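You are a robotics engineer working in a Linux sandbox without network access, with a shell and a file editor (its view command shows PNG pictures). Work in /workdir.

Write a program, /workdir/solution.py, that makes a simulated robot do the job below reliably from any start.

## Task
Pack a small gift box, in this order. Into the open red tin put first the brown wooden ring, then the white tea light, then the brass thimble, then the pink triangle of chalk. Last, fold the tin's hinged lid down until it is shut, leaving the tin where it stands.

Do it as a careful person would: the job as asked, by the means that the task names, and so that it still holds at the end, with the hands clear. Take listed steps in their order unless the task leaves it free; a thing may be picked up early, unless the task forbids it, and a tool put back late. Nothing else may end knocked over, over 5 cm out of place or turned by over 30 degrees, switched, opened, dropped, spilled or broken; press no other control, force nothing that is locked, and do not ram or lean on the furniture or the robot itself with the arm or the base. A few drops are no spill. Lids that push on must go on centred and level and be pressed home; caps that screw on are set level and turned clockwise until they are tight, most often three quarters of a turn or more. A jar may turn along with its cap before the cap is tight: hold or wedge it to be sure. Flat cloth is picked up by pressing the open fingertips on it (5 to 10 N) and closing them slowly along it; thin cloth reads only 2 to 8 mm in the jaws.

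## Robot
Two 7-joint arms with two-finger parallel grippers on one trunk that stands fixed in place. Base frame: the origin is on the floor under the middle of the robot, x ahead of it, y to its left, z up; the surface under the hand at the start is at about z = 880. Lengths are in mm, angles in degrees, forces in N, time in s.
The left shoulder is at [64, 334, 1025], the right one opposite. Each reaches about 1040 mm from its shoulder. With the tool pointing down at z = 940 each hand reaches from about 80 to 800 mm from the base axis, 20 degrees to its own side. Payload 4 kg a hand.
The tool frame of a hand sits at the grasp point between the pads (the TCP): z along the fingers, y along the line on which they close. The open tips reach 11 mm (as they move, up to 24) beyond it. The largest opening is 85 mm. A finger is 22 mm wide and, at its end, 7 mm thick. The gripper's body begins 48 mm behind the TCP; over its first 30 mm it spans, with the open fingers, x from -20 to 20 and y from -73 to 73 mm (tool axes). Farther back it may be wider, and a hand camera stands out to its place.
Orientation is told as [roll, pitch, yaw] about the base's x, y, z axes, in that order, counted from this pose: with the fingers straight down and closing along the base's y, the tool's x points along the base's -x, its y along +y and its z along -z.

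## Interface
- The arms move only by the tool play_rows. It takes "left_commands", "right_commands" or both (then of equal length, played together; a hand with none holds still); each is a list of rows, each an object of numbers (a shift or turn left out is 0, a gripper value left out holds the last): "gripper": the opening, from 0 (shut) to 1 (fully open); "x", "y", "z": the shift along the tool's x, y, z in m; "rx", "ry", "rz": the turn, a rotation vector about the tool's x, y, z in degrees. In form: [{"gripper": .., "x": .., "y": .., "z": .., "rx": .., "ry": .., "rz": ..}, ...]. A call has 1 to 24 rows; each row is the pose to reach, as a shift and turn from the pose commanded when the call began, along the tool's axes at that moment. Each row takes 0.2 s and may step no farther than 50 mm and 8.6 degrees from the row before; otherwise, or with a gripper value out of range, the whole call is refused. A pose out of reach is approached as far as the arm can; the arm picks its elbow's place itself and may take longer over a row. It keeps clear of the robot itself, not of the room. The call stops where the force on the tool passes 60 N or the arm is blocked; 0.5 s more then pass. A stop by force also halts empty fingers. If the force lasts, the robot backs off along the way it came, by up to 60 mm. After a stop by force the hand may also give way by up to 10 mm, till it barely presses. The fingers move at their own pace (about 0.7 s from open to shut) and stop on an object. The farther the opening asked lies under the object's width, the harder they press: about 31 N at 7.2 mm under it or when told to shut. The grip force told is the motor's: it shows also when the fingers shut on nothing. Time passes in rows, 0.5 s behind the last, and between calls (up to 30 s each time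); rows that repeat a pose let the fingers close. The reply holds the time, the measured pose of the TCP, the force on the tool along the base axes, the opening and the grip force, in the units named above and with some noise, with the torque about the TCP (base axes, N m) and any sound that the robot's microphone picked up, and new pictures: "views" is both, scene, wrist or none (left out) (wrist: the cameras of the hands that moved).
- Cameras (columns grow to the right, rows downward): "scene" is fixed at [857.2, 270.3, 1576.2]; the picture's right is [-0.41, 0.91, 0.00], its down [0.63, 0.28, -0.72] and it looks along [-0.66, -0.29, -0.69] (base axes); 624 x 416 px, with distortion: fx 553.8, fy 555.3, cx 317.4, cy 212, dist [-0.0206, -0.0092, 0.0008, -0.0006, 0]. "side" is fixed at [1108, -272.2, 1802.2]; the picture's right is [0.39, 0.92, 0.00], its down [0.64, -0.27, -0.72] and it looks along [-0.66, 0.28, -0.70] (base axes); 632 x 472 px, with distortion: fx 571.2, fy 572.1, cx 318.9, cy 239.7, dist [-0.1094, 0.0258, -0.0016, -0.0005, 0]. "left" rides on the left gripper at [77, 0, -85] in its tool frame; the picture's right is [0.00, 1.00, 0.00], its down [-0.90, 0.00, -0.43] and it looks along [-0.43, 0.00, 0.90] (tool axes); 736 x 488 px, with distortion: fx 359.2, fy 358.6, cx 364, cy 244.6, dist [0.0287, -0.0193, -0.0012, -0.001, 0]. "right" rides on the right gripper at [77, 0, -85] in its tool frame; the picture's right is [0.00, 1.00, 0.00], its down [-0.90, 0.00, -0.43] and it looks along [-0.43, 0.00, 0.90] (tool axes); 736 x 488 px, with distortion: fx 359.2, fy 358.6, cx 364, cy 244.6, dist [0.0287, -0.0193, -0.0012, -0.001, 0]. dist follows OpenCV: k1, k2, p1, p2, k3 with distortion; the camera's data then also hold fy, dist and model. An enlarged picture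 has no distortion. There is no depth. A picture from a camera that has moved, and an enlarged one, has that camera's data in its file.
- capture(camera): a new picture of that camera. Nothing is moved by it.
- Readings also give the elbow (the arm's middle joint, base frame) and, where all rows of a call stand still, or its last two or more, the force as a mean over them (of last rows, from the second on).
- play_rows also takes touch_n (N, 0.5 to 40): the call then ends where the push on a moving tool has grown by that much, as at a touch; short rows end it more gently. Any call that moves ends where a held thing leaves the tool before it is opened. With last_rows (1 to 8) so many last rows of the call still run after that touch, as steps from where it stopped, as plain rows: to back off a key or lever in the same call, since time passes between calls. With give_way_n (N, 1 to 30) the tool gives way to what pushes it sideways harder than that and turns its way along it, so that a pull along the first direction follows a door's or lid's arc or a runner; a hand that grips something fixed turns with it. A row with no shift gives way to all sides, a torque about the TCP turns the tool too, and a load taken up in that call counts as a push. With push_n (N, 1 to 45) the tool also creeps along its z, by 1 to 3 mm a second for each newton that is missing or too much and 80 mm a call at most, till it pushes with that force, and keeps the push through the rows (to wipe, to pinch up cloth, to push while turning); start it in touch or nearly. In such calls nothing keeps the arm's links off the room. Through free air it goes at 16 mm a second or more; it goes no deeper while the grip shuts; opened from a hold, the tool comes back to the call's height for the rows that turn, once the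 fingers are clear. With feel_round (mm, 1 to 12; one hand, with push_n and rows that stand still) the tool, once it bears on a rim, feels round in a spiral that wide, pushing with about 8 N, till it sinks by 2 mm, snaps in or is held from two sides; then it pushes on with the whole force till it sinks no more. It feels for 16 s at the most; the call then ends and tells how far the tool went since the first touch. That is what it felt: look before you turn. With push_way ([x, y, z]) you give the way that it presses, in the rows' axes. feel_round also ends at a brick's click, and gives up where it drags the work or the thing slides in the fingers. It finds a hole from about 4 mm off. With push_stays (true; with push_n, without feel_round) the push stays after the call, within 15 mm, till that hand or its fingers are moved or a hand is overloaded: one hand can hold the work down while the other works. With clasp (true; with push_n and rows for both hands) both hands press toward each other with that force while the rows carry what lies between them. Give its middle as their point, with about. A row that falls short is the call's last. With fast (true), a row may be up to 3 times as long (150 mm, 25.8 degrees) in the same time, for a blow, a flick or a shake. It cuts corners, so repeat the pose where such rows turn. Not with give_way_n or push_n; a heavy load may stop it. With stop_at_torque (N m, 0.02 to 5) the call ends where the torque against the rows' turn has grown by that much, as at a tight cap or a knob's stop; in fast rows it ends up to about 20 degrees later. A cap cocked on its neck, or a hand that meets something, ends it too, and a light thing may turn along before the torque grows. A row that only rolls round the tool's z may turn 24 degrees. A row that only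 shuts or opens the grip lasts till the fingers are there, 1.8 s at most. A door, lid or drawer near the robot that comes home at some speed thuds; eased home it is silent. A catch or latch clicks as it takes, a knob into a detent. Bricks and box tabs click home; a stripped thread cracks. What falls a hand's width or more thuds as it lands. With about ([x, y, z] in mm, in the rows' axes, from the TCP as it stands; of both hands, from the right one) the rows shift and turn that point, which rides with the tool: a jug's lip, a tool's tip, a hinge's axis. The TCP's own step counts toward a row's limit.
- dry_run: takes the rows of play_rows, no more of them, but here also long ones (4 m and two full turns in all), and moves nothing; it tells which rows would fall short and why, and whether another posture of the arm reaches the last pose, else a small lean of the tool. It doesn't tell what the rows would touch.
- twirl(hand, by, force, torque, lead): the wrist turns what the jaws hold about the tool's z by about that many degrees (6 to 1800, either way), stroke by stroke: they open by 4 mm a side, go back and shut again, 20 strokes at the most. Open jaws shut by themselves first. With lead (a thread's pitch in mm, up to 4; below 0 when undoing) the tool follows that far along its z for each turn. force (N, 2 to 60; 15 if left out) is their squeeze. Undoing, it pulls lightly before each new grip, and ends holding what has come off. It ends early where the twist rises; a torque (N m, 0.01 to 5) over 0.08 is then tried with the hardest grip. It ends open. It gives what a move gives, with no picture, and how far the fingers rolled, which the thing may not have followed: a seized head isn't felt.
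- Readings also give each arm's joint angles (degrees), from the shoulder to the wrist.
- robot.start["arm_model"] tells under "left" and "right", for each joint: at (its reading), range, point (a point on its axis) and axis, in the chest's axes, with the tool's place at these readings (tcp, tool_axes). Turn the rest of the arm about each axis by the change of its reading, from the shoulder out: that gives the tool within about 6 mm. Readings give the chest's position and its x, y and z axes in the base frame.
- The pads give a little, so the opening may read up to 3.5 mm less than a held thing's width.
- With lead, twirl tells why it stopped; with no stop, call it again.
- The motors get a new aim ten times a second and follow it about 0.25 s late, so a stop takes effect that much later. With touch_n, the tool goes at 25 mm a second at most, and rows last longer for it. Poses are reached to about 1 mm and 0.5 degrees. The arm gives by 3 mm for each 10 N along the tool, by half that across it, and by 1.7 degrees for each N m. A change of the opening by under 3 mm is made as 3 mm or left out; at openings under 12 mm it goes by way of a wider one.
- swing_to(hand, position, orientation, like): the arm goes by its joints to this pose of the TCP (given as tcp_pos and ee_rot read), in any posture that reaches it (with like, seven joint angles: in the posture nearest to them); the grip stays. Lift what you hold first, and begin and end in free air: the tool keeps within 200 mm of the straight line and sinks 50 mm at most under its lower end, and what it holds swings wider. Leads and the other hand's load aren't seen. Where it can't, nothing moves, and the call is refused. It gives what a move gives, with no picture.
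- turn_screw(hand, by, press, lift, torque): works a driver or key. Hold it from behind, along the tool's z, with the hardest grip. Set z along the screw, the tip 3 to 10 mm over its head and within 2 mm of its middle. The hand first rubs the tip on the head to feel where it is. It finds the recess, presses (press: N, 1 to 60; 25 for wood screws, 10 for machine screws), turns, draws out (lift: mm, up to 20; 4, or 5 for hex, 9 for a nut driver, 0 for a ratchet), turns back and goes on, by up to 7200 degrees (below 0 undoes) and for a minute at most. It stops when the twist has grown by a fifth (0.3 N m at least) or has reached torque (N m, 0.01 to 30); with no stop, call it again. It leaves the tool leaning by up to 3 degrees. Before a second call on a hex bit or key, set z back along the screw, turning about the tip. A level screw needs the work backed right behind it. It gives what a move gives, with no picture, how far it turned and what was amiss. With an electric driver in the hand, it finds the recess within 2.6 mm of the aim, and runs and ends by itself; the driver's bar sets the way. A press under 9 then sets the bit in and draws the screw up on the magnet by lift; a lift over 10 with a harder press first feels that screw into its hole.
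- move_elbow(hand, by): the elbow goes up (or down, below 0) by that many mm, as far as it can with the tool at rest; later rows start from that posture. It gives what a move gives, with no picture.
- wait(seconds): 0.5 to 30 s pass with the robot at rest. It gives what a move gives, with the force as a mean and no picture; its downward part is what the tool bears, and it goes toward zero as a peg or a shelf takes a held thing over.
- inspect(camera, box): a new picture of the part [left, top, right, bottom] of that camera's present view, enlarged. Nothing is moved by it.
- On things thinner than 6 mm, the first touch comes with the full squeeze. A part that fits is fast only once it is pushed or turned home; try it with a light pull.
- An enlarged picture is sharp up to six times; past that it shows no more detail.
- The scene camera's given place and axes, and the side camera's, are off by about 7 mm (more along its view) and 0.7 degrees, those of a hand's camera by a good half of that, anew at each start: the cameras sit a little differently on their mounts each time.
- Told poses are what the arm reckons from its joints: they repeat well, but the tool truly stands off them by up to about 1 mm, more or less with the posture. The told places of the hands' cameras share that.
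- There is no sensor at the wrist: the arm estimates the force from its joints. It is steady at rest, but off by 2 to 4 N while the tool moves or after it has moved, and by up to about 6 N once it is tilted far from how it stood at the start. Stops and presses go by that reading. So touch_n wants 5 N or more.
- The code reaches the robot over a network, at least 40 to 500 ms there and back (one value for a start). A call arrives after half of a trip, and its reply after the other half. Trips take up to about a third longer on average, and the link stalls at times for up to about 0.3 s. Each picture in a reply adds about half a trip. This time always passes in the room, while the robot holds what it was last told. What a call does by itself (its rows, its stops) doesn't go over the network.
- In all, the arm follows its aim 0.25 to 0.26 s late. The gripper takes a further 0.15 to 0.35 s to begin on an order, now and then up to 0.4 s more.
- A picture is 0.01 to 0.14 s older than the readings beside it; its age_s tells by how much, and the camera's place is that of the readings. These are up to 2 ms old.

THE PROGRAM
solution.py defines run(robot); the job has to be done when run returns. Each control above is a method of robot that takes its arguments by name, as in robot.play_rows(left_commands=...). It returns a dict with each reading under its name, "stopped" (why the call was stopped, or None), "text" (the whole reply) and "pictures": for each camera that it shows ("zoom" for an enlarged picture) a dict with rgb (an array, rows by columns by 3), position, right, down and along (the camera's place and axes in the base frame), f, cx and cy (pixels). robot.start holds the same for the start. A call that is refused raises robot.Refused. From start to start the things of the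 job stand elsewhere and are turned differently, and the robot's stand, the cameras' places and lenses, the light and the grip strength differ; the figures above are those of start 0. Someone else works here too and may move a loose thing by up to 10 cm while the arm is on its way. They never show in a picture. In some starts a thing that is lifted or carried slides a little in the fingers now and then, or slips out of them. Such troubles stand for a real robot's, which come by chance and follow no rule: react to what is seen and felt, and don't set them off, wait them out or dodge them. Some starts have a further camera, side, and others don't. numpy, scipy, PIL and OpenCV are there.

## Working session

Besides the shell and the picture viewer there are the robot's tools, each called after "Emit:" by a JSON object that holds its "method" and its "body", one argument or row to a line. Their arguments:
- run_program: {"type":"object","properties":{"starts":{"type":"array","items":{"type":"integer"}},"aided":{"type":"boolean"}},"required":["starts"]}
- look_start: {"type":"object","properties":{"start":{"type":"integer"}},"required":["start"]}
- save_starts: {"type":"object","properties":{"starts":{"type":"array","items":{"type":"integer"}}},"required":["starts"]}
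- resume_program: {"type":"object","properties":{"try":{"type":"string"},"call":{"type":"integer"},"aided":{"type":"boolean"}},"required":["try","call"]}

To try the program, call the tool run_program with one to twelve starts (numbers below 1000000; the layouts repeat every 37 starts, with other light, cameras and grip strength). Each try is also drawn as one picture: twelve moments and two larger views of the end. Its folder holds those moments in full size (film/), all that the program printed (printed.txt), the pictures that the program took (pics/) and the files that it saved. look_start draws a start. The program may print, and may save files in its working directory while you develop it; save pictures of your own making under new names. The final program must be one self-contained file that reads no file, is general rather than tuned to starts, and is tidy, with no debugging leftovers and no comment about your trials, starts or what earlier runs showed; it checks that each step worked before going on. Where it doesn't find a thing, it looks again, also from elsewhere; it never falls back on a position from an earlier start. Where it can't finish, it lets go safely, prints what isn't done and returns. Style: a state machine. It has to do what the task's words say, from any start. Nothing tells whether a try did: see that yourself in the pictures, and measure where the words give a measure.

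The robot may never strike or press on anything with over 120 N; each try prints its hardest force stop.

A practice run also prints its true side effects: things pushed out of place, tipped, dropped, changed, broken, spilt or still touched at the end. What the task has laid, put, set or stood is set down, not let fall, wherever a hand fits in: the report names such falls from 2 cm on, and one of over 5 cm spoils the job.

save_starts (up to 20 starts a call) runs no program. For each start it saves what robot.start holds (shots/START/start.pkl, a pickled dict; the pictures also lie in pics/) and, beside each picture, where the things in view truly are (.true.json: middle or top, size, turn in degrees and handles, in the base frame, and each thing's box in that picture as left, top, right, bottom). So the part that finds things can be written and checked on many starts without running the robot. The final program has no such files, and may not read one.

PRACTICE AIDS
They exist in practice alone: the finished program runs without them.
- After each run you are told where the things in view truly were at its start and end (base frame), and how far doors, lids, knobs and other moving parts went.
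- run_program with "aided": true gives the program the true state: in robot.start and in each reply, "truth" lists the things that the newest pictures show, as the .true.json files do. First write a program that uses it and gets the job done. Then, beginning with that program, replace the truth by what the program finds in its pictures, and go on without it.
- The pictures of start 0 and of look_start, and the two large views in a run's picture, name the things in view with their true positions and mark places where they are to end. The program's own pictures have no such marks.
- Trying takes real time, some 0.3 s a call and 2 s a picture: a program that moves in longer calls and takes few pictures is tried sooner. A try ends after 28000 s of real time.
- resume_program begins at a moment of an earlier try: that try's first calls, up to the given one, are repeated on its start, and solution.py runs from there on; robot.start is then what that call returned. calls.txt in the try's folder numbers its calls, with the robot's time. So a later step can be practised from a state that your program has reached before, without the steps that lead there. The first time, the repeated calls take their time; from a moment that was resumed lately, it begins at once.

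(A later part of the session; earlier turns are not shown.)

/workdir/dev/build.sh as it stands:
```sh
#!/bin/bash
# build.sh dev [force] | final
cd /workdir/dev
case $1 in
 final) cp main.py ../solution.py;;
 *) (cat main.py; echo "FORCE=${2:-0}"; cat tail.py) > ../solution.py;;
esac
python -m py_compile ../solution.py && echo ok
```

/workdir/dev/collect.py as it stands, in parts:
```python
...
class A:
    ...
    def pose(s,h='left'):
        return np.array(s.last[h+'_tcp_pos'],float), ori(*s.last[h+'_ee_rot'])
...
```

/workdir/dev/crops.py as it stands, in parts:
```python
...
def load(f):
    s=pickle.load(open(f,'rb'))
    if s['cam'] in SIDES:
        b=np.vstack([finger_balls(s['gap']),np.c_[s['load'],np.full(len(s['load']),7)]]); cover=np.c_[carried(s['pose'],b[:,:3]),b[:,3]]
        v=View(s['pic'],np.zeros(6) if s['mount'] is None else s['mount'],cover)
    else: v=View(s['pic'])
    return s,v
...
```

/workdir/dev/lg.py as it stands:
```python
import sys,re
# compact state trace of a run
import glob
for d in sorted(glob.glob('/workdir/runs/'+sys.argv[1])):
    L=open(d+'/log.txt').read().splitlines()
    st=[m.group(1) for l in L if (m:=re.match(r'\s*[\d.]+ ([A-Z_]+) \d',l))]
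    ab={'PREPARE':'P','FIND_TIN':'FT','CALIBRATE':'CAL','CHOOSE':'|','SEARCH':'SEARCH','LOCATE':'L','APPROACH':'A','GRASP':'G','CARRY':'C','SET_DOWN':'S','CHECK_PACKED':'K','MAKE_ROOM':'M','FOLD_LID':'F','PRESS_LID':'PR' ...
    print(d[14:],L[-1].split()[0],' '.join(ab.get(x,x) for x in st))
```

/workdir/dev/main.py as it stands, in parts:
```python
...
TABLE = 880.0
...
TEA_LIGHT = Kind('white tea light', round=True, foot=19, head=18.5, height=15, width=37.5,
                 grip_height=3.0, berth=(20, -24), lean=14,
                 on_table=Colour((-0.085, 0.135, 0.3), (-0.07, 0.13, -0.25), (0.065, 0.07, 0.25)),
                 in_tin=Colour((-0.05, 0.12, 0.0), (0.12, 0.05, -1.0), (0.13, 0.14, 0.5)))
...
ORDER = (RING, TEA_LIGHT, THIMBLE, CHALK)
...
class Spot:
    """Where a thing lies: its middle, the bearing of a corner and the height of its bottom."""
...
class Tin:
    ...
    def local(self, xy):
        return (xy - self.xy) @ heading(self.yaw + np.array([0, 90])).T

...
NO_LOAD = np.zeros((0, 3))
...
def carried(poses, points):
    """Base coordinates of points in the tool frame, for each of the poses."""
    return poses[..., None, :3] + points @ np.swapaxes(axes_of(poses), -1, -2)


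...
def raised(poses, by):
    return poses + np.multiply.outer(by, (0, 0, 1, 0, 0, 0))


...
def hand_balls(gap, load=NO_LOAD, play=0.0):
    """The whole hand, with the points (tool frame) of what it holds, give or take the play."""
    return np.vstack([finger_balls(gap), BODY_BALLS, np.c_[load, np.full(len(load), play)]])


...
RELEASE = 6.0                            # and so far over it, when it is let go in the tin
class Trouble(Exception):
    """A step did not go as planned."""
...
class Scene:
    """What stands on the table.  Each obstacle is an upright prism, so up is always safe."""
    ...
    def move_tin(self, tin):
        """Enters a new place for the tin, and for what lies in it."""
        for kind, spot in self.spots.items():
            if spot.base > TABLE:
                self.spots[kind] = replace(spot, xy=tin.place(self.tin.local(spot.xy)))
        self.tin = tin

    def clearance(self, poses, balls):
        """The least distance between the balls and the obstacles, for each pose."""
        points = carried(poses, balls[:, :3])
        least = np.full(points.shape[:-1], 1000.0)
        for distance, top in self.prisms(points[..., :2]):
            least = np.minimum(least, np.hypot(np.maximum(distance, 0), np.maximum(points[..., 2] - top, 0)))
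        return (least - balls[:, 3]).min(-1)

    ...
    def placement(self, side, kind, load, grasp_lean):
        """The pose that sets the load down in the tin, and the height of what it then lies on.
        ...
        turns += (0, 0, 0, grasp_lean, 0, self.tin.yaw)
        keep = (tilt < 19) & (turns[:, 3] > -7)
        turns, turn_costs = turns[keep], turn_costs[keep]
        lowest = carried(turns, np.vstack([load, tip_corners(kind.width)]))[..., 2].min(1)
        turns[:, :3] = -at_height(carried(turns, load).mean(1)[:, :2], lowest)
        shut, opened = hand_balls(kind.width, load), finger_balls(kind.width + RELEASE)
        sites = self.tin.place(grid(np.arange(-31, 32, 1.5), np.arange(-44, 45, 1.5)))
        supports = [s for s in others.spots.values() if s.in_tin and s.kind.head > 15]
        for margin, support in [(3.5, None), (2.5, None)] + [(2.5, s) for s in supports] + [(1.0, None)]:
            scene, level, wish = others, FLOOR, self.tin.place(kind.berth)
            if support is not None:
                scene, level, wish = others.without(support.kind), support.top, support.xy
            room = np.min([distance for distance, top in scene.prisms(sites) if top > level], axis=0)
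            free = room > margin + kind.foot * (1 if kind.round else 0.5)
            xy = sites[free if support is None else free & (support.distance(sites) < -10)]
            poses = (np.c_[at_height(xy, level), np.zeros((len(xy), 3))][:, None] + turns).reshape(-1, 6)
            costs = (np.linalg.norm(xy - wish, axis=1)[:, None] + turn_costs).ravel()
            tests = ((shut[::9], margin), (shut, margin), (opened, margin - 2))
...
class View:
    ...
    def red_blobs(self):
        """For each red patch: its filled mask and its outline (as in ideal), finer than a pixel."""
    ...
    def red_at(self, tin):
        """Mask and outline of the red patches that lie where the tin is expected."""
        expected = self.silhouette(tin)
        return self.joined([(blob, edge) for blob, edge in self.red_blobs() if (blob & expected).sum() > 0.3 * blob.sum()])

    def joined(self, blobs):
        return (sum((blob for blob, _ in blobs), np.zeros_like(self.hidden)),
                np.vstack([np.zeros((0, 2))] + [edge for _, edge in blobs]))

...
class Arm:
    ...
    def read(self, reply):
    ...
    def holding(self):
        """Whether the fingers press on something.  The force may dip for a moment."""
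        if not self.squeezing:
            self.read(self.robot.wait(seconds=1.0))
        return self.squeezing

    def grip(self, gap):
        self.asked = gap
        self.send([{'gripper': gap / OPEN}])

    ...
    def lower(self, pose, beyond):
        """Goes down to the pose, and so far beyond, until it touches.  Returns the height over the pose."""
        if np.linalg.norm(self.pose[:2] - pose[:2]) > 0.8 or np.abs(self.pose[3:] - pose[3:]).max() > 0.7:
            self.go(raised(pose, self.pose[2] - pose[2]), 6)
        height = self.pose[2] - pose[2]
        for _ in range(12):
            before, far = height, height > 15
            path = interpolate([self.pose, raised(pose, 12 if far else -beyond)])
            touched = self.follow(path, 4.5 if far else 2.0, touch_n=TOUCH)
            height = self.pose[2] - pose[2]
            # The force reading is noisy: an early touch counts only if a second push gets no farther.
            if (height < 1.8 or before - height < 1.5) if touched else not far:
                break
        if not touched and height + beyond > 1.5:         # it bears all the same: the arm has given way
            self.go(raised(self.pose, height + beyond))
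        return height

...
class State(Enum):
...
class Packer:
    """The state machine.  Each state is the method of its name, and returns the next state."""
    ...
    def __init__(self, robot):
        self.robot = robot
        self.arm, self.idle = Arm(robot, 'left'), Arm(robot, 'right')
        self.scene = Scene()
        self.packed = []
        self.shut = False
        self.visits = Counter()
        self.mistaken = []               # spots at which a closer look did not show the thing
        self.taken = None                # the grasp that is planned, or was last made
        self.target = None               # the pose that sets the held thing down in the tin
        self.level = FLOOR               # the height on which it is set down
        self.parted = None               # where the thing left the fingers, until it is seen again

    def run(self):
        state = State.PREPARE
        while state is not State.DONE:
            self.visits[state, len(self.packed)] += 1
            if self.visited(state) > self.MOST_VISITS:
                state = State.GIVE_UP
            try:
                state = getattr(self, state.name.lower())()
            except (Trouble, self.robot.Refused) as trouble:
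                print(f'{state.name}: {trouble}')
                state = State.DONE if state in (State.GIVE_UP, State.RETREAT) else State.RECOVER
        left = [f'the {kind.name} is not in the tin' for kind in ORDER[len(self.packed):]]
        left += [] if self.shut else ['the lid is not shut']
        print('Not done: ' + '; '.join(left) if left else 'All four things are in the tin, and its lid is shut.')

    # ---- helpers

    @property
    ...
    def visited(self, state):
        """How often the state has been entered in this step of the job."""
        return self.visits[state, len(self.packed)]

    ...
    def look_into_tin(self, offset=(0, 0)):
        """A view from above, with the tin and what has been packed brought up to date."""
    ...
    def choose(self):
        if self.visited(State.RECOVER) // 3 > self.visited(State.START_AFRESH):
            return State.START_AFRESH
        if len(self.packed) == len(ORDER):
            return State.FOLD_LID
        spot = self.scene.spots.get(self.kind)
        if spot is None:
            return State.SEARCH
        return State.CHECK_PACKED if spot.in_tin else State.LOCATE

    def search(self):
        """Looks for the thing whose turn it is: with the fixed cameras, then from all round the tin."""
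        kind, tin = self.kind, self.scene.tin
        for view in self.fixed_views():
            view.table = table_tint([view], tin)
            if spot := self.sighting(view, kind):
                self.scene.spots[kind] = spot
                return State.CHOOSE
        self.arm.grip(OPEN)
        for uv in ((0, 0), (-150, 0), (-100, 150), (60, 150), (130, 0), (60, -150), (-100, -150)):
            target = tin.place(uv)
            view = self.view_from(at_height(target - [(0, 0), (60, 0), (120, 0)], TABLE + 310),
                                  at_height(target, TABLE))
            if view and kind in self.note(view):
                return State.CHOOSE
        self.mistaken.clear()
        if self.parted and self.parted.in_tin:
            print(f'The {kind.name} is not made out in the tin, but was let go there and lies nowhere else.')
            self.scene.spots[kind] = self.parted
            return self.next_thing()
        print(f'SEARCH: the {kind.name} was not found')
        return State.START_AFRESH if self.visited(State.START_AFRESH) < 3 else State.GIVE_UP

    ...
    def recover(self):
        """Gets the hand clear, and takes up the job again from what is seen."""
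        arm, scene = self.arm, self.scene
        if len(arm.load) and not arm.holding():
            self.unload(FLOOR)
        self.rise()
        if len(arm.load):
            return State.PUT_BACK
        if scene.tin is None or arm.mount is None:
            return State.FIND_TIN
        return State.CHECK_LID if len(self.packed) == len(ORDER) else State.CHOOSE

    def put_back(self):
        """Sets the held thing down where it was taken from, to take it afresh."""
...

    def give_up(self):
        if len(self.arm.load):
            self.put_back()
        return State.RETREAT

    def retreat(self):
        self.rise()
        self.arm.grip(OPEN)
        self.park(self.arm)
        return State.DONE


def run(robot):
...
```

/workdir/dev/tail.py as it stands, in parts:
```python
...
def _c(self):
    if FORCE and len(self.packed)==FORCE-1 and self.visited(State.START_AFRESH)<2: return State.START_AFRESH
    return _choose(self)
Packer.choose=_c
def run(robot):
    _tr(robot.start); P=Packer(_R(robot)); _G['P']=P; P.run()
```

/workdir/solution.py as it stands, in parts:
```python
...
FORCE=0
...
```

```bash
cd /workdir/dev && sed -n 165,256p ../runs/025_start113/log.txt | sed -e 's/ j \[[^]]*\]//' -e 's/array//g' -e 's/; the commanded.*//' | cut -c1-190; ls ../runs/025_start113/*.pkl | tail -22
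```

```text
 165.7    l 1  [519.5, 25.6, 916.8] [12.7, -19.5, -4.8] F [1.6, 2.4, 1.2] gap 16.1 18.4  
 167.1    l 1  [519.5, 25.6, 917.0] [12.7, -19.5, -4.8] F [1.6, 2.5, 1.2] gap 23.1 0.1  
 169.7    l 9  [519.8, 25.5, 989.2] [12.6, -19.6, -4.8] F [2.5, 1.0, 0.4] gap 23.1 0.0  
 169.7 CHECK_PACKED 2 tin [500.6   3.9  -0.5  92.1]
 174.8    l 21  [495.8, 65.3, 1011.7] [0.0, 10.2, 90.1] F [1.3, 0.8, 0.4] gap 23.1 0.0  
 174.8    pic 23 left
 174.8      fit [500.4   3.7  -0.6  92. ] 0.97
 174.8      see ring (([487.3,  40.1]), 0, 884.0, 0.0) [0.79] (([488.,  40.]), 889.0, 0, 'err', 0.7)
 174.8      see light (([517.9, -19. ]), -91, 884.0, 0.0) [0.98] (([517., -19.]), 891.0, 0, 'err', 0.9)
 174.8      see thimble (([528.2,  30.4]), -131, 884.0, 0.0) [0.69, 0.45] (([528.,  29.]), 894.0, 0, 'err', 1.5)
 174.8 CHOOSE 3 tin [500.4   3.7  -0.6  92. ]
 174.8 LOCATE 3 tin [500.4   3.7  -0.6  92. ]
 177.8    l 8  [381.8, 238.0, 1076.0] [-0.4, 0.0, 119.9] F [1.0, 0.6, 0.9] gap 23.1 0.1  
 177.8    pic 24 left
 177.8      fit [500.4   3.7  -0.6  92. ] 0.0
 177.8      see chalk (([380.1, 210.1]), 194, 880.0, 0.0) [0.89] (([380.3, 209.8]), 883.0, 0, 'err', 0.4)
 182.4    l 4  [358.4, 273.8, 1066.5] [15.4, 9.8, 137.6] F [1.2, 0.9, 0.0] gap 23.1 0.0  
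 182.4    pic 25 left
 182.4      fit [500.4   3.7  -0.6  92. ] 0.0
 182.4      see chalk (([380.5, 210.5]), 194, 880.0, 0.0) [0.88] (([380.3, 209.8]), 883.0, 0, 'err', 0.7)
 182.4 APPROACH 3 tin [500.4   3.7  -0.6  92. ]
 186.9    l 1  [358.4, 273.9, 1066.4] [15.4, 9.6, 137.6] F [1.7, 1.0, 0.0] gap 56.1 0.0  
 189.2    l 7  [374.2, 209.1, 942.7] [0.1, -0.1, 103.6] F [-0.2, 3.3, 1.6] gap 56.1 0.0  
 189.2    pic 26 left
 189.2      see chalk (([380.3, 211.3]), 194, 880.0, 0.0) [0.9] (([380.3, 209.8]), 883.0, 0, 'err', 1.5)
 189.2      see chalk (([380.3, 211.3]), 194, 880.0, 0.0) [0.9] (([380.3, 209.8]), 883.0, 0, 'err', 1.5)
 189.2 GRASP 3 tin [500.4   3.7  -0.6  92. ]
 191.8    l 7 {'touch_n': 6.0} [374.0, 210.6, 911.8] [0.1, -0.1, 103.6] F [1.1, 0.6, 4.3] gap 56.1 0.0  
 194.6    l 9 {'touch_n': 6.0} [374.1, 209.7, 899.6] [0.0, 0.0, 103.3] F [1.3, 0.2, 3.2] gap 56.1 0.4 stopped in row 9 (left hand): TOUCH
 195.5    l 1  [373.4, 209.9, 903.3] [-0.1, 0.0, 103.3] F [0.8, -0.5, -0.2] gap 56.1 0.1  
 195.5    pic 27 left
 195.5      see chalk (([380.3, 211.4]), 195, 880.0, 0.0) [0.94] (([380.3, 209.8]), 883.0, 0, 'err', 1.6)
 197.4    l 1  [373.6, 209.8, 903.5] [-0.1, 0.0, 103.3] F [1.0, -0.5, -0.1] gap 38.7 18.8  
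 198.9    l 4  [373.7, 209.4, 933.4] [-0.2, 0.1, 103.8] F [2.0, 0.9, -0.6] gap 38.7 18.4  
 198.9 CARRY 3 tin [500.4   3.7  -0.6  92. ]
 204.3    l 22  [477.2, -2.6, 979.3] [-11.4, 0.3, 6.7] F [0.1, 2.6, 0.4] gap 38.5 18.5  
 205.4    l 2  [483.7, -18.3, 978.8] [-11.8, -0.2, -0.5] F [-0.6, 2.2, 1.1] gap 38.5 18.5  
 205.4    pic 28 left
 205.4      fit [501.6   4.   -0.4  91.7] 0.97
 205.4 SET_DOWN 3 tin [500.4   3.7  -0.6  92. ]
 207.9    l 13 {'touch_n': 6.0} [483.7, -18.6, 959.3] [-11.8, -0.2, -0.4] F [1.7, -0.2, 2.4] gap 38.5 18.6 stopped in row 6 (left hand): TOUCH
 209.2    l 9 {'touch_n': 6.0} [483.6, -18.9, 959.0] [-11.8, -0.2, -0.5] F [0.1, 0.2, 0.3] gap 38.5 18.3 stopped in row 3 (left hand): TOUCH
 209.2 RECOVER 3 tin [500.4   3.7  -0.6  92. ]
 210.3    l 2  [484.0, -17.8, 978.1] [-11.9, 0.3, -0.9] F [0.8, 0.6, -0.3] gap 38.5 18.1  
 210.3 PUT_BACK 3 tin [500.4   3.7  -0.6  92. ]
 217.1    l 22  [381.0, 194.2, 943.0] [-1.1, 0.0, 96.9] F [3.6, 0.7, -0.2] gap 38.5 18.0  
 218.1    l 1  [373.7, 209.9, 942.8] [0.3, 0.1, 103.3] F [-0.7, -0.5, -1.0] gap 38.5 18.1  
 220.2    l 7 {'touch_n': 6.0} [374.3, 209.6, 915.6] [-0.2, 0.1, 103.7] F [1.0, 1.6, 0.5] gap 38.5 18.4  
 222.9    l 9 {'touch_n': 6.0} [374.1, 209.8, 902.9] [-0.2, 0.1, 103.2] F [0.4, 2.7, 2.4] gap 38.5 17.9 stopped in row 9 (left hand): TOUCH
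 224.2    l 1  [374.1, 209.8, 902.9] [-0.2, 0.1, 103.2] F [0.5, 2.5, 2.2] gap 56.3 0.0  
 226.2    l 6  [374.2, 210.1, 943.3] [-0.2, 0.1, 103.2] F [0.5, 0.4, -2.2] gap 56.3 0.1  
 226.2 CHOOSE 3 tin [500.4   3.7  -0.6  92. ]
 226.2 LOCATE 3 tin [500.4   3.7  -0.6  92. ]
 227.8    l 4  [360.3, 230.5, 1074.6] [0.1, -0.3, 105.2] F [1.9, 0.9, -0.1] gap 56.3 0.0  
 227.8    pic 29 left
 227.8      fit [500.4   3.7  -0.6  92. ] 0.0
 227.8      see chalk (([381. , 207.4]), -168, 880.0, 0.0) [0.89] (([380.5, 207. ]), 883.0, 0, 'err', 0.6)
 230.7    l 4  [352.3, 267.8, 1066.7] [-15.2, 9.6, 87.3] F [0.9, 2.3, -0.5] gap 56.3 0.0  
 230.7    pic 30 left
 230.7      fit [500.4   3.7  -0.6  92. ] 0.0
 230.7      see chalk (([380.7, 207.3]), -168, 880.0, 0.0) [0.88] (([380.5, 207. ]), 883.0, 0, 'err', 0.4)
 230.7 APPROACH 3 tin [500.4   3.7  -0.6  92. ]
 234.7    l 6  [373.3, 205.8, 942.6] [-0.2, 0.0, 101.8] F [0.7, 2.4, 0.5] gap 56.3 0.1  
 234.7    pic 31 left
 234.7      see chalk (([380.9, 208.7]), -168, 880.0, 0.0) [0.91] (([380.5, 207. ]), 883.0, 0, 'err', 1.7)
 234.7      see chalk (([380.9, 208.7]), -168, 880.0, 0.0) [0.91] (([380.5, 207. ]), 883.0, 0, 'err', 1.7)
 234.7 GRASP 3 tin [500.4   3.7  -0.6  92. ]
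 236.2    l 1  [374.7, 207.7, 943.1] [0.3, 0.1, 101.9] F [1.7, -0.9, -0.1] gap 56.3 0.0  
 238.5    l 8 {'touch_n': 6.0} [374.2, 207.3, 910.8] [-0.2, 0.1, 101.3] F [1.8, 2.7, 2.0] gap 56.3 0.0  
 241.0    l 8 {'touch_n': 6.0} [375.4, 207.0, 899.6] [-0.1, 0.0, 101.8] F [2.0, 2.3, 1.5] gap 56.8 0.4 stopped in row 8 (left hand): TOUCH
 242.1    l 2  [374.0, 207.4, 903.8] [0.3, 0.1, 101.8] F [0.5, 1.4, 2.2] gap 56.3 0.0  
 242.1    pic 32 left
 242.1      see chalk (([380.9, 208.9]), -167, 880.0, 0.0) [0.93] (([380.5, 207. ]), 883.0, 0, 'err', 1.9)
 243.8    l 1  [374.1, 207.5, 904.0] [0.3, 0.1, 101.8] F [0.5, 1.4, 1.9] gap 38.5 18.4  
 245.4    l 4  [375.1, 207.3, 933.7] [-0.3, -0.4, 101.8] F [-0.1, 2.0, -1.5] gap 38.5 18.3  
 245.4 CARRY 3 tin [500.4   3.7  -0.6  92. ]
 250.8    l 22  [475.3, -2.9, 979.2] [-11.4, 0.3, 6.3] F [1.4, 2.6, -1.0] gap 38.5 18.2  
 251.9    l 2  [484.3, -18.3, 979.3] [-12.0, -0.1, -0.7] F [1.8, 3.1, -0.6] gap 38.5 18.6  
 251.9    pic 33 left
 251.9      fit [502.    4.2  -0.3  91.4] 0.94
 251.9 SET_DOWN 3 tin [500.4   3.7  -0.6  92. ]
 255.6    l 13 {'touch_n': 6.0} [484.2, -18.6, 923.0] [-12.0, -0.1, -0.6] F [0.6, 1.1, 0.0] gap 38.5 18.4  
 257.8    l 9 {'touch_n': 6.0} [484.6, -18.8, 914.5] [-12.0, -0.1, -0.6] F [0.7, 2.5, 3.8] gap 38.5 18.3 stopped in row 7 (left hand): TOUCH
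 259.4    l 5 {'touch_n': 6.0} [484.4, -18.8, 914.5] [-12.0, -0.1, -0.6] F [0.7, 1.3, 3.2] gap 38.5 17.9 stopped in row 4 (left hand): TOUCH
 260.3    l 1  [483.9, -18.7, 915.5] [-12.0, -0.1, -0.6] F [1.1, 1.5, 2.1] gap 38.5 18.6  
 261.7    l 1  [483.9, -18.6, 915.6] [-12.0, -0.1, -0.6] F [1.1, 1.4, 2.2] gap 46.4 0.1  
 264.2    l 9  [484.3, -18.2, 984.6] [-12.2, 0.3, -0.6] F [1.1, 1.2, -1.8] gap 46.4 0.0  
 264.2 CHECK_PACKED 3 tin [500.4   3.7  -0.6  92. ]
 268.4    l 17  [478.0, 63.0, 1013.0] [0.0, 10.1, 105.0] F [0.4, 0.8, 1.3] gap 46.4 0.0  
 268.4    pic 34 left
 268.4      fit [500.    3.8  -0.8  92.1] 0.97
 268.4      see ring (([487.,  40.]), 0, 884.0, 0.0) [0.66] (([487.,  40.]), 889.0, 0, 'err', 0.0)
../runs/025_start113/s014_approach_left.pkl
../runs/025_start113/s015_grasp_left.pkl
../runs/025_start113/s016_carry_left.pkl
../runs/025_start113/s017_check_packed_left.pkl
../runs/025_start113/s018_locate_left.pkl
../runs/025_start113/s019_locate_left.pkl
../runs/025_start113/s020_approach_left.pkl
../runs/025_start113/s021_grasp_left.pkl
../runs/025_start113/s022_carry_left.pkl
../runs/025_start113/s023_check_packed_left.pkl
../runs/025_start113/s024_locate_left.pkl
../runs/025_start113/s025_locate_left.pkl
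../runs/025_start113/s026_approach_left.pkl
../runs/025_start113/s027_grasp_left.pkl
../runs/025_start113/s028_carry_left.pkl
../runs/025_start113/s029_locate_left.pkl
../runs/025_start113/s030_locate_left.pkl
../runs/025_start113/s031_approach_left.pkl
../runs/025_start113/s032_grasp_left.pkl
../runs/025_start113/s033_carry_left.pkl
../runs/025_start113/s034_check_packed_left.pkl
../runs/025_start113/s035_check_lid_left.pkl
```

```bash
cd /workdir/dev && cp main.py main_v3.py && python - <<'EOF'
s=open('main.py').read()
def rep(a,b):
    global s
    assert s.count(a)==1,(s.count(a),a)
    s=s.replace(a,b)
rep('''        height = self.pose[2] - pose[2]
        for _ in range(12):
''','''        height, stalls = self.pose[2] - pose[2], 0
        for _ in range(14):
''')
rep('''            # The force reading is noisy: an early touch counts only if a second push gets no farther.
            if (height < 1.8 or before - height < 1.5) if touched else not far:
                break
''','''            stalls = stalls + 1 if before - height < 1.5 else 0
            # The force reading is noisy: an early touch counts only if two more pushes get no farther.
            if (height < 1.8 or stalls == 2) if touched else not far:
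                break
''')
rep('''        self.packed = []
        self.shut = False
''','''        self.packed = []
        self.unseen = []                 # things that were let go in the tin, but not made out there
        self.shut = False
''')
rep('''            except (Trouble, self.robot.Refused) as trouble:
                print(f'{state.name}: {trouble}')
                state = State.DONE if state in (State.GIVE_UP, State.RETREAT) else State.RECOVER
        left = [f'the {kind.name} is not in the tin' for kind in ORDER[len(self.packed):]]
        left += [] if self.shut else ['the lid is not shut']
        print('Not done: ' + '; '.join(left) if left else 'All four things are in the tin, and its lid is shut.')

    # ---- helpers
''','''            except (Trouble, self.robot.Refused, ValueError, cv2.error) as trouble:     # the last two: from a fit
                print(f'{state.name}: {trouble}')
                state = State.DONE if state in (State.GIVE_UP, State.RETREAT) else State.RECOVER
        self.report()

    def report(self):
        notes = [f'Not done: the {kind.name} is not in the tin.' for kind in ORDER[len(self.packed):]]
        notes += [] if self.shut else ['Not done: the lid is not shut.']
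        notes += [f'Not certain: the {kind.name} was let go in the tin, and then seen neither there nor elsewhere.'
                  for kind in self.unseen]
        print('\\n'.join(notes) or 'All four things are in the tin, and its lid is shut.')

    # ---- helpers
''')
rep('''            print(f'The {kind.name} is not made out in the tin, but was let go there and lies nowhere else.')
''','''            self.unseen.append(kind)
''')
rep('''    def give_up(self):
        if len(self.arm.load):
            self.put_back()
        return State.RETREAT
''','''    def give_up(self):
        """Sets down what is held: where it was taken from or, failing that, on whatever is under it."""
        arm = self.arm
        if len(arm.load):
            with suppress(Trouble, self.robot.Refused):
                self.put_back()
        if len(arm.load) and arm.holding():
            arm.lower(raised(arm.pose, TABLE - carried(arm.pose, arm.load)[:, 2].min()), 4)
            arm.grip(arm.gap + RELEASE)
        arm.load = NO_LOAD
        return State.RETREAT
''')
rep('''        return self.joined([(blob, edge) for blob, edge in self.red_blobs() if (blob & expected).sum() > 0.3 * blob.sum()])
''','''        return self.joined([(blob, edge) for blob, edge in self.red_blobs()
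                            if (blob & expected).sum() > 0.3 * blob.sum()])
''')
open('main.py','w').write(s)
EOF
awk 'length>120{print FILENAME": "FNR": "length}' main.py; python - <<'EOF'
import ast,re,collections
s=open('/workdir/dev/main.py').read()
t=ast.parse(s)
names=set()
for n in ast.walk(t):
    if isinstance(n,(ast.FunctionDef,ast.ClassDef)): names.add(n.name)
    if isinstance(n,ast.Name) and isinstance(n.ctx,ast.Store): names.add(n.id)
    if isinstance(n,ast.Attribute) and isinstance(n.ctx,ast.Store): names.add(n.attr)
    if isinstance(n,ast.alias): names.add(n.asname or n.name)
for n in sorted(names):
    c=len(re.findall(r'\b'+n+r'\b',s))
    if c<2: print(n,c)
EOF
python -m pyflakes main.py 2>&1 | head; ./build.sh dev
```

```text
__eq__ 1
__hash__ 1
approach 1
carry 1
change_arm 1
check_lid 1
check_packed 1
choose 1
fold_lid 1
give_up 1
locate 1
make_room 1
prepare 1
press_lid 1
recover 1
retreat 1
set_down 1
start_afresh 1
python3.13: No module named pyflakes
ok
```

```bash
cd /workdir/dev && python - <<'EOF'
s=open('tail.py').read()
s=s.replace('''    if FORCE and len(self.packed)==FORCE-1''','''    if FORCE==9 and len(self.packed) in (1,3) and self.visited(State.CHOOSE)==1:
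        t=self.scene.tin; d=(35,-55) if len(self.packed)==1 else (-50,40)
        self.scene.move_tin(replace(t,x=t.x+d[0],y=t.y+d[1]))
    if FORCE==9 and len(self.packed)==4 and self.visited(State.CHOOSE)==1:
        t=self.scene.tin; self.scene.move_tin(replace(t,x=t.x+0,y=t.y+0))
    if FORCE and len(self.packed)==FORCE-1''')
s=s.replace('''def run(robot):
''','''if FORCE==7:
    _sight=Packer.sighting
    Packer.sighting=lambda self,view,kind: None if kind==TEA_LIGHT else _sight(self,view,kind)
if FORCE==8:
    def _pl(*a): raise Trouble('there is no room for it in the tin')
    Scene.placement=_pl; Packer.MOST_VISITS=4
def run(robot):
''')
open('tail.py','w').write(s)
EOF
./build.sh dev 7
```

```text
ok
```

Emit:
{"method": "run_program", "body": {
  "starts": [135],
  "aided": true
}}

```text
start 135: the program ran to its end; ended at 250 s after 139 calls; force stops 0; side effects: none; picture: runs/026_start135/film.png
truly, at the start (base frame, mm): cedar ring middle [333.0, -11.0, 885.0], turned 125.0 degrees; red hinged tin top [500.0, 0.0, 884.0], turned -90.0 degrees; tea light middle [406.0, 228.0, 887.0], turned -24.0 degrees; thimble middle [356.0, 89.0, 890.0], turned -48.0 degrees; tailors chalk middle [307.0, 138.0, 883.0], turned 169.0 degrees; red hinged tin lid middle [551.0, 0.0, 988.0], turned to 92.0 degrees (shut 0.0, open 105.0); red hinged tin middle [500.0, 0.0, 910.0], turned -90.0 degrees; striped tea towel middle [500.0, -310.0, 881.0], its own corners [[720.0, -446.0, 881.0], [691.0, -146.0, 881.0], [289.0, -180.0, 881.0], [318.0, -480.0, 881.0]], 100% lying open
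truly, at the end (base frame, mm): cedar ring middle [486.0, 36.0, 889.0], turned -56.0 degrees; red hinged tin top [500.0, 0.0, 884.0], turned -90.0 degrees; tea light middle [406.0, 228.0, 887.0], turned -24.0 degrees; thimble middle [356.0, 89.0, 890.0], turned -48.0 degrees; tailors chalk middle [307.0, 138.0, 883.0], turned 169.0 degrees; red hinged tin lid middle [551.0, 0.0, 988.0], turned to 92.0 degrees (shut 0.0, open 105.0); ironing press plug middle [305.0, -560.0, 928.0], turned 90.0 degrees; striped tea towel middle [500.0, -310.0, 881.0], its own corners [[720.0, -446.0, 881.0], [691.0, -146.0, 881.0], [289.0, -180.0, 881.0], [318.0, -480.0, 881.0]], 100% lying open
truly, parts that move: red hinged tin lid turns from 0 (shut) to 105 (open) degrees: 92 at the start, 92 to 92 on the way, 92 at the end
SEARCH: the white tea light was not found
SEARCH: the white tea light was not found
SEARCH: the white tea light was not found
SEARCH: the white tea light was not found
Not done: the white tea light is not in the tin.
Not done: the brass thimble is not in the tin.
Not done: the pink chalk is not in the tin.
Not done: the lid is not shut.
```

```bash
cd /workdir/dev && python lg.py '026_*' | cut -c1-600; ./build.sh dev 8
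```

```text
026_start135 249.7 P FT CAL | L A G C S K M | SEARCH START_AFRESH | SEARCH START_AFRESH CHANGE_ARM CAL | SEARCH START_AFRESH | SEARCH GIVE_UP end
ok
```

Emit:
{"method": "run_program", "body": {
  "starts": [137],
  "aided": true
}}

```text
start 137: the program ran to its end; ended at 103 s after 72 calls; force stops 0; side effects: none; picture: runs/027_start137/film.png
truly, at the start (base frame, mm): cedar ring middle [312.0, -39.0, 885.0], turned -131.0 degrees; red hinged tin top [500.0, -50.0, 884.0], turned -90.0 degrees; tea light middle [519.0, 149.0, 887.0], turned 162.0 degrees; thimble middle [435.0, 52.0, 890.0], turned -62.0 degrees; tailors chalk middle [313.0, 167.0, 883.0], turned 110.0 degrees; red hinged tin lid middle [551.0, -50.0, 988.0], turned to 92.0 degrees (shut 0.0, open 105.0); red hinged tin middle [500.0, -50.0, 910.0], turned -90.0 degrees; striped tea towel middle [499.0, -360.0, 881.0], its own corners [[719.0, -496.0, 881.0], [691.0, -196.0, 881.0], [289.0, -230.0, 881.0], [318.0, -530.0, 881.0]], 100% lying open
truly, at the end (base frame, mm): cedar ring middle [313.0, -40.0, 885.0], turned -131.0 degrees; tea light middle [519.0, 149.0, 887.0], turned 162.0 degrees; thimble middle [435.0, 52.0, 890.0], turned -62.0 degrees; tailors chalk middle [313.0, 167.0, 883.0], turned 110.0 degrees; red hinged tin lid middle [551.0, -50.0, 988.0], turned to 92.0 degrees (shut 0.0, open 105.0); ironing press plug middle [305.0, -610.0, 928.0], turned 90.0 degrees; striped tea towel middle [499.0, -360.0, 881.0], its own corners [[719.0, -496.0, 881.0], [691.0, -196.0, 881.0], [289.0, -230.0, 881.0], [318.0, -530.0, 881.0]], 100% lying open
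truly, parts that move: red hinged tin lid turns from 0 (shut) to 105 (open) degrees: 92 at the start, 92 to 92 on the way, 92 at the end
CARRY: there is no room for it in the tin
CARRY: there is no room for it in the tin
CARRY: there is no room for it in the tin
Not done: the brown wooden ring is not in the tin.
Not done: the white tea light is not in the tin.
Not done: the brass thimble is not in the tin.
Not done: the pink chalk is not in the tin.
Not done: the lid is not shut.
```

```bash
cd /workdir/dev && python lg.py '027_*' | cut -c1-600; ./build.sh dev 9
```

```text
027_start137 103.4 P FT CAL | L A G C RECOVER PUT_BACK | L A G C RECOVER PUT_BACK | L A G C RECOVER PUT_BACK | START_AFRESH GIVE_UP end
ok
```

Emit:
{"method": "run_program", "body": {
  "starts": [138,140,142],
  "aided": true
}}

```text
start 138: the program ran to its end; ended at 321 s after 176 calls; force stops 0; side effects: none; picture: runs/028_start138/film.png
truly, at the start (base frame, mm): cedar ring middle [359.0, 33.0, 885.0], turned 77.0 degrees; red hinged tin top [550.0, -50.0, 884.0], turned -90.0 degrees; tea light middle [579.0, 61.0, 887.0], turned -83.0 degrees; thimble middle [364.0, -177.0, 890.0], turned -65.0 degrees; tailors chalk middle [517.0, 178.0, 883.0], turned -101.0 degrees; red hinged tin lid middle [601.0, -50.0, 988.0], turned to 92.0 degrees (shut 0.0, open 105.0); red hinged tin middle [550.0, -50.0, 910.0], turned -90.0 degrees; striped tea towel middle [549.0, -360.0, 881.0], its own corners [[769.0, -496.0, 881.0], [741.0, -196.0, 881.0], [339.0, -230.0, 881.0], [368.0, -530.0, 881.0]], 100% lying open
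truly, at the end (base frame, mm): cedar ring middle [538.0, -16.0, 889.0], turned -82.0 degrees; tea light middle [569.0, -74.0, 891.0], turned 44.0 degrees; thimble middle [578.0, -24.0, 894.0], turned -135.0 degrees; tailors chalk middle [543.0, -88.0, 887.0], turned -116.0 degrees; red hinged tin lid middle [549.0, -51.0, 943.0], turned to -0.0 degrees (shut 0.0, open 105.0); ironing press plug middle [355.0, -610.0, 928.0], turned 90.0 degrees
truly, parts that move: red hinged tin lid turns from 0 (shut) to 105 (open) degrees: 92 at the start, -0 to 94.2 on the way, -0 at the end
GRASP: a finger came down on something by the white tea light
GRASP: a finger came down on something by the white tea light
GRASP: a finger came down on something by the white tea light
All four things are in the tin, and its lid is shut.

start 140: the program ran to its end; ended at 272 s after 147 calls; force stops 0; side effects: none; picture: runs/028_start140/film.png
truly, at the start (base frame, mm): cedar ring middle [255.0, -48.0, 885.0], turned 124.0 degrees; red hinged tin top [450.0, 0.0, 884.0], turned -90.0 degrees; tea light middle [433.0, -120.0, 887.0], turned 80.0 degrees; thimble middle [267.0, 172.0, 890.0], turned -25.0 degrees; tailors chalk middle [357.0, 186.0, 883.0], turned 135.0 degrees; red hinged tin lid middle [501.0, 0.0, 988.0], turned to 92.0 degrees (shut 0.0, open 105.0); striped tea towel middle [450.0, -310.0, 881.0], its own corners [[670.0, -446.0, 881.0], [641.0, -146.0, 881.0], [239.0, -180.0, 881.0], [268.0, -480.0, 881.0]], 100% lying open; red hinged tin middle [450.0, 0.0, 910.0], turned -90.0 degrees; folded hand towel middle [788.0, -277.0, 966.0], its own corners [[709.0, -388.0, 985.0], [685.0, -377.0, 978.0], [881.0, -380.0, 963.0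], [863.0, -385.0, 971.0]], 19% lying open; folded hand towel middle [787.0, -272.0, 932.0], turned 90.0 degrees
truly, at the end (base frame, mm): cedar ring middle [435.0, 35.0, 889.0], turned -61.0 degrees; red hinged tin top [450.0, 0.0, 884.0], turned -90.0 degrees; tea light middle [467.0, -21.0, 891.0], turned -16.0 degrees; thimble middle [477.0, 28.0, 894.0], turned -154.0 degrees; tailors chalk middle [430.0, -37.0, 887.0], turned 118.0 degrees; red hinged tin lid middle [449.0, 0.0, 943.0], turned to -0.0 degrees (shut 0.0, open 105.0); ironing press plug middle [255.0, -560.0, 928.0], turned 90.0 degrees; striped tea towel middle [450.0, -310.0, 881.0], its own corners [[670.0, -446.0, 881.0], [641.0, -146.0, 881.0], [239.0, -180.0, 881.0], [268.0, -480.0, 881.0]], 100% lying open; ironing press cord middle [497.0, -550.0, 895.0]
truly, parts that move: red hinged tin lid turns from 0 (shut) to 105 (open) degrees: 92 at the start, -0 to 92 on the way, -0 at the end
GRASP: the brown wooden ring is no longer between the fingers
All four things are in the tin, and its lid is shut.

start 142: the program ran to its end; ended at 258 s after 135 calls; force stops 0; side effects: none; picture: runs/028_start142/film.png
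truly, at the start (base frame, mm): cedar ring middle [308.0, -76.0, 885.0], turned 13.0 degrees; red hinged tin top [500.0, -50.0, 884.0], turned -90.0 degrees; tea light middle [272.0, -150.0, 887.0], turned 103.0 degrees; thimble middle [505.0, 90.0, 890.0], turned 30.0 degrees; tailors chalk middle [344.0, 37.0, 883.0], turned -133.0 degrees; red hinged tin lid middle [551.0, -50.0, 988.0], turned to 92.0 degrees (shut 0.0, open 105.0); red hinged tin middle [500.0, -50.0, 910.0], turned -90.0 degrees; striped tea towel middle [499.0, -360.0, 881.0], its own corners [[719.0, -496.0, 881.0], [691.0, -196.0, 881.0], [289.0, -230.0, 881.0], [318.0, -530.0, 881.0]], 100% lying open
truly, at the end (base frame, mm): cedar ring middle [483.0, -11.0, 889.0], turned -162.0 degrees; red hinged tin top [500.0, -49.0, 884.0], turned -90.0 degrees; tea light middle [518.0, -69.0, 891.0], turned -14.0 degrees; thimble middle [527.0, -21.0, 894.0], turned -23.0 degrees; tailors chalk middle [478.0, -82.0, 887.0], turned 119.0 degrees; red hinged tin lid middle [499.0, -49.0, 943.0], turned to -0.0 degrees (shut 0.0, open 105.0); ironing press plug middle [305.0, -610.0, 928.0], turned 90.0 degrees; striped tea towel middle [499.0, -360.0, 881.0], its own corners [[719.0, -496.0, 881.0], [691.0, -196.0, 881.0], [289.0, -230.0, 881.0], [318.0, -530.0, 881.0]], 100% lying open
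truly, parts that move: red hinged tin lid turns from 0 (shut) to 105 (open) degrees: 92 at the start, -0 to 92 on the way, -0 at the end
All four things are in the tin, and its lid is shut.
```

```bash
cd /workdir/dev && python lg.py '028_*' | cut -c1-600; awk '/CHOOSE 1/{p=1} p{print} /CARRY 1/{if(p) exit}' ../runs/028_start138/log.txt | sed -e 's/ j \[[^]]*\]//' -e 's/array//g' -e 's/; the commanded.*//' | grep -v "see \(thimble\|chalk\)" | cut -c1-150 | head -60
```

```text
028_start138 321.2 P FT CAL | L A G C S K M | L A G RECOVER | L A G RECOVER | L A G RECOVER | START_AFRESH | L A G C S K | L A G C S K | L A L A G C S K | F PR KL end
028_start140 271.9 P FT CAL | L A G RECOVER | L A G C S K M | L A G C S K | L A G C S K | L A G C C S K | F PR KL end
028_start142 257.4 P FT CAL | L A G C S K M | L A G C S K | L A G C S K | L A G C C S K | F PR KL end
  82.8 CHOOSE 1 tin [ 585.9 -105.1    0.7   92.1]
  82.8 LOCATE 1 tin [ 585.9 -105.1    0.7   92.1]
  84.4    l 4  [579.5, 84.9, 1073.9] [0.1, 0.2, 89.7] F [-0.6, 0.9, -0.9] gap 0.0 32.9  
  84.4    pic 12 left
  84.4      fit [ 585.9 -105.1    0.7   92.1] 0.0
  84.4      see light (([580.1,  60.1]), 0, 880.0, 0.0) [0.98] (([579.,  61.]), 887.0, 0, 'err', 1.4)
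  87.0    l 3  [550.0, 120.7, 1067.4] [-15.5, 9.5, 87.3] F [0.6, 0.5, 1.2] gap 0.0 32.5  
  87.0    pic 13 left
  87.0      fit [ 585.9 -105.1    0.7   92.1] 0.0
  87.0      see light (([580.2,  59.5]), 0, 880.0, 0.0) [0.98] (([579.,  61.]), 887.0, 0, 'err', 1.9)
  87.0 APPROACH 1 tin [ 585.9 -105.1    0.7   92.1]
  89.4    l 1  [550.4, 120.6, 1067.0] [-15.4, 9.5, 87.3] F [0.8, 0.5, 0.8] gap 54.0 0.1  
  91.5    l 7  [578.9, 53.8, 947.5] [0.2, -13.8, 79.8] F [-0.2, 1.8, 0.3] gap 54.0 0.0  
  91.5    pic 14 left
  91.5      see light (([579.3,  62.7]), 0, 880.0, 0.0) [0.84] (([579.,  61.]), 887.0, 0, 'err', 1.7)
  91.5      see light (([579.3,  62.7]), 0, 880.0, 0.0) [0.84] (([579.,  61.]), 887.0, 0, 'err', 1.7)
  91.5 GRASP 1 tin [ 585.9 -105.1    0.7   92.1]
  92.4    l 1  [578.4, 57.1, 947.1] [-0.1, -14.2, 80.4] F [0.0, 1.1, -0.5] gap 54.0 0.0  
  93.8    l 8 {'touch_n': 6.0} [578.8, 56.9, 941.8] [-0.4, -14.1, 80.4] F [0.3, 3.0, 0.9] gap 54.0 0.0 stopped in row 4 (left hand): TOUCH
  95.0    l 7 {'touch_n': 6.0} [578.9, 56.9, 941.6] [-0.1, -13.7, 79.9] F [-0.5, 0.9, 1.1] gap 54.0 0.1 stopped in row 3 (left hand): TOUCH
  96.2    l 7 {'touch_n': 6.0} [578.9, 57.3, 941.4] [-0.2, -13.8, 80.0] F [0.0, 2.0, 1.1] gap 54.0 0.1 stopped in row 3 (left hand): TOUCH
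  96.2 RECOVER 1 tin [ 585.9 -105.1    0.7   92.1]
  96.2 CHOOSE 1 tin [ 585.9 -105.1    0.7   92.1]
  96.2 LOCATE 1 tin [ 585.9 -105.1    0.7   92.1]
  98.1    l 6  [578.9, 84.4, 1076.4] [0.2, -0.2, 90.0] F [-0.1, 2.8, -0.4] gap 54.0 0.0  
  98.1    pic 15 left
  98.1      fit [ 585.9 -105.1    0.7   92.1] 0.0
  98.1      see light (([579.8,  59.9]), 0, 880.0, 0.0) [0.98] (([579.,  61.]), 887.0, 0, 'err', 1.3)
 101.9    l 3  [550.3, 120.6, 1065.5] [-15.4, 9.6, 87.4] F [1.2, 0.9, 0.6] gap 54.0 0.0  
 101.9    pic 16 left
 101.9      fit [ 585.9 -105.1    0.7   92.1] 0.0
 101.9      see light (([580.2,  59.8]), 0, 880.0, 0.0) [0.98] (([579.,  61.]), 887.0, 0, 'err', 1.7)
 101.9 APPROACH 1 tin [ 585.9 -105.1    0.7   92.1]
 106.5    l 7  [578.5, 55.8, 948.5] [0.5, -14.0, 80.0] F [-0.9, 1.4, -0.4] gap 54.0 0.2  
 106.5    pic 17 left
 106.5      see light (([579.5,  62.4]), 0, 880.0, 0.0) [0.88] (([579.,  61.]), 887.0, 0, 'err', 1.4)
 106.5      see light (([579.5,  62.4]), 0, 880.0, 0.0) [0.88] (([579.,  61.]), 887.0, 0, 'err', 1.4)
 106.5 GRASP 1 tin [ 585.9 -105.1    0.7   92.1]
 107.4    l 1  [577.6, 56.5, 946.8] [-0.2, -14.1, 79.7] F [-0.5, 2.5, -0.2] gap 54.0 0.0  
 108.8    l 8 {'touch_n': 6.0} [578.8, 56.6, 941.5] [-0.3, -13.9, 79.7] F [-0.1, 2.3, 1.0] gap 54.0 0.2 stopped in row 4 (left hand): TOUCH
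 110.0    l 7 {'touch_n': 6.0} [578.3, 56.4, 941.2] [-0.4, -13.8, 80.2] F [-0.3, 1.0, 0.2] gap 54.0 0.0 stopped in row 3 (left hand): TOUCH
 111.1    l 7 {'touch_n': 6.0} [578.8, 56.3, 941.5] [-0.2, -14.0, 80.1] F [0.3, 2.0, 1.1] gap 54.0 0.1 stopped in row 3 (left hand): TOUCH
 111.1 RECOVER 1 tin [ 585.9 -105.1    0.7   92.1]
 111.1 CHOOSE 1 tin [ 585.9 -105.1    0.7   92.1]
 111.1 LOCATE 1 tin [ 585.9 -105.1    0.7   92.1]
 113.2    l 6  [578.9, 84.1, 1074.7] [0.3, 0.0, 90.1] F [-0.8, 1.5, 0.2] gap 54.0 0.1  
 113.2    pic 18 left
 113.2      fit [ 585.9 -105.1    0.7   92.1] 0.0
 113.2      see light (([580. ,  60.5]), 0, 880.0, 0.0) [0.98] (([579.,  61.]), 887.0, 0, 'err', 1.1)
 117.4    l 3  [551.1, 121.6, 1065.6] [-15.4, 9.5, 87.3] F [-0.6, 0.5, 0.5] gap 54.0 0.0  
 117.4    pic 19 left
 117.4      fit [ 585.9 -105.1    0.7   92.1] 0.0
 117.4      see light (([580.2,  59.5]), 0, 880.0, 0.0) [0.98] (([579.,  61.]), 887.0, 0, 'err', 1.9)
 117.4 APPROACH 1 tin [ 585.9 -105.1    0.7   92.1]
 121.2    l 7  [579.6, 54.5, 947.4] [0.0, -13.8, 79.9] F [-0.4, 2.1, -0.1] gap 54.0 0.0  
 121.2    pic 20 left
 121.2      see light (([579.5,  61.9]), 0, 880.0, 0.0) [0.87] (([579.,  61.]), 887.0, 0, 'err', 1.0)
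 121.2      see light (([579.5,  61.9]), 0, 880.0, 0.0) [0.87] (([579.,  61.]), 887.0, 0, 'err', 1.0)
 121.2 GRASP 1 tin [ 585.9 -105.1    0.7   92.1]
 122.1    l 1  [577.5, 55.5, 947.3] [0.1, -13.9, 79.9] F [-0.8, 2.2, 0.0] gap 54.0 0.1  
```

```bash
cd /workdir/dev && python - <<'EOF'
s=open('main.py').read()
def rep(a,b):
    global s
    assert s.count(a)==1,(s.count(a),a)
    s=s.replace(a,b)
rep('''        return State.CHECK_LID if len(self.packed) == len(ORDER) else State.CHOOSE
''','''        if len(self.packed) == len(ORDER):
            return State.CHECK_LID
        with suppress(Trouble):
            self.look_into_tin()
        return State.CHOOSE
''')
rep('''        for margin, support in [(3.5, None), (2.5, None)] + [(2.5, s) for s in supports] + [(1.0, None)]:
''','''        margins = (5.0, 3.5, 2.5) if kind == ORDER[-1] else (3.5, 2.5)     # the last thing need not leave room
        for margin, support in [(m, None) for m in margins] + [(2.5, s) for s in supports] + [(1.0, None)]:
''')
open('main.py','w').write(s)
EOF
cat > tpl.py <<'EOF'
import glob,pickle,time,numpy as np,main as M
np.set_printoptions(precision=1,suppress=True)
K={k.name:k for k in M.ORDER}
for f in sorted(glob.glob('../runs/025_*/s*_carry_left.pkl')):
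    d=pickle.load(open(f,'rb'))
    if d['npacked']!=3: continue
    tin=M.Tin(**d['tin']); sc=M.Scene(tin,{K[n]:M.Spot(K[n],*v) for n,v in d['spots'].items()})
    t=time.process_time(); pose,level=sc.placement('left',M.CHALK,d['load'],0); t=time.process_time()-t
    pts=M.carried(pose,d['load'])
    print(f[8:20],round(t,1),'s',tin.local(pts[:,:2].mean(0)),pose[3:],level,'clear',sc.clearance(pose[None],M.hand_balls(40,d['load'])))
EOF
python tpl.py
```

```text
025_start111 0.3 s [-16.  -36.5] [  0.  -16.   -0.6] 884.0 clear [3.1]
025_start113 0.3 s [-16.  -33.5] [  0.  -12.   -0.6] 884.0 clear [2.7]
025_start113 0.3 s [-16.  -33.5] [  0.  -12.   -0.6] 884.0 clear [2.7]
025_start114 0.3 s [-16.  -36.5] [  0.  -16.    0.1] 884.0 clear [2.9]
025_start115 0.3 s [-16.  -36.5] [  0.  -16.   -1.3] 884.0 clear [3.1]
025_start118 0.3 s [-16.  -33.5] [  0.  -12.    0.2] 884.0 clear [2.8]
025_start119 0.3 s [-14.5 -35. ] [  0.  -16.   -0.2] 884.0 clear [3.1]
025_start123 0.3 s [-16. -35.] [  0.  -16.    0.1] 884.0 clear [2.8]
025_start128 0.2 s [-16.  -36.5] [  0.  -16.   -0.3] 884.0 clear [2.6]
025_start130 0.3 s [-16. -32.] [  6.  -12.   -0.2] 884.0 clear [3.]
025_start131 0.3 s [-16.  -36.5] [  0.  -16.   -0.1] 884.0 clear [3.2]
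025_start132 0.2 s [-16.  -36.5] [  0.  -16.    0.6] 884.0 clear [3.1]
025_start134 0.3 s [-16. -35.] [  0.  -16.   -0.1] 884.0 clear [3.2]
```

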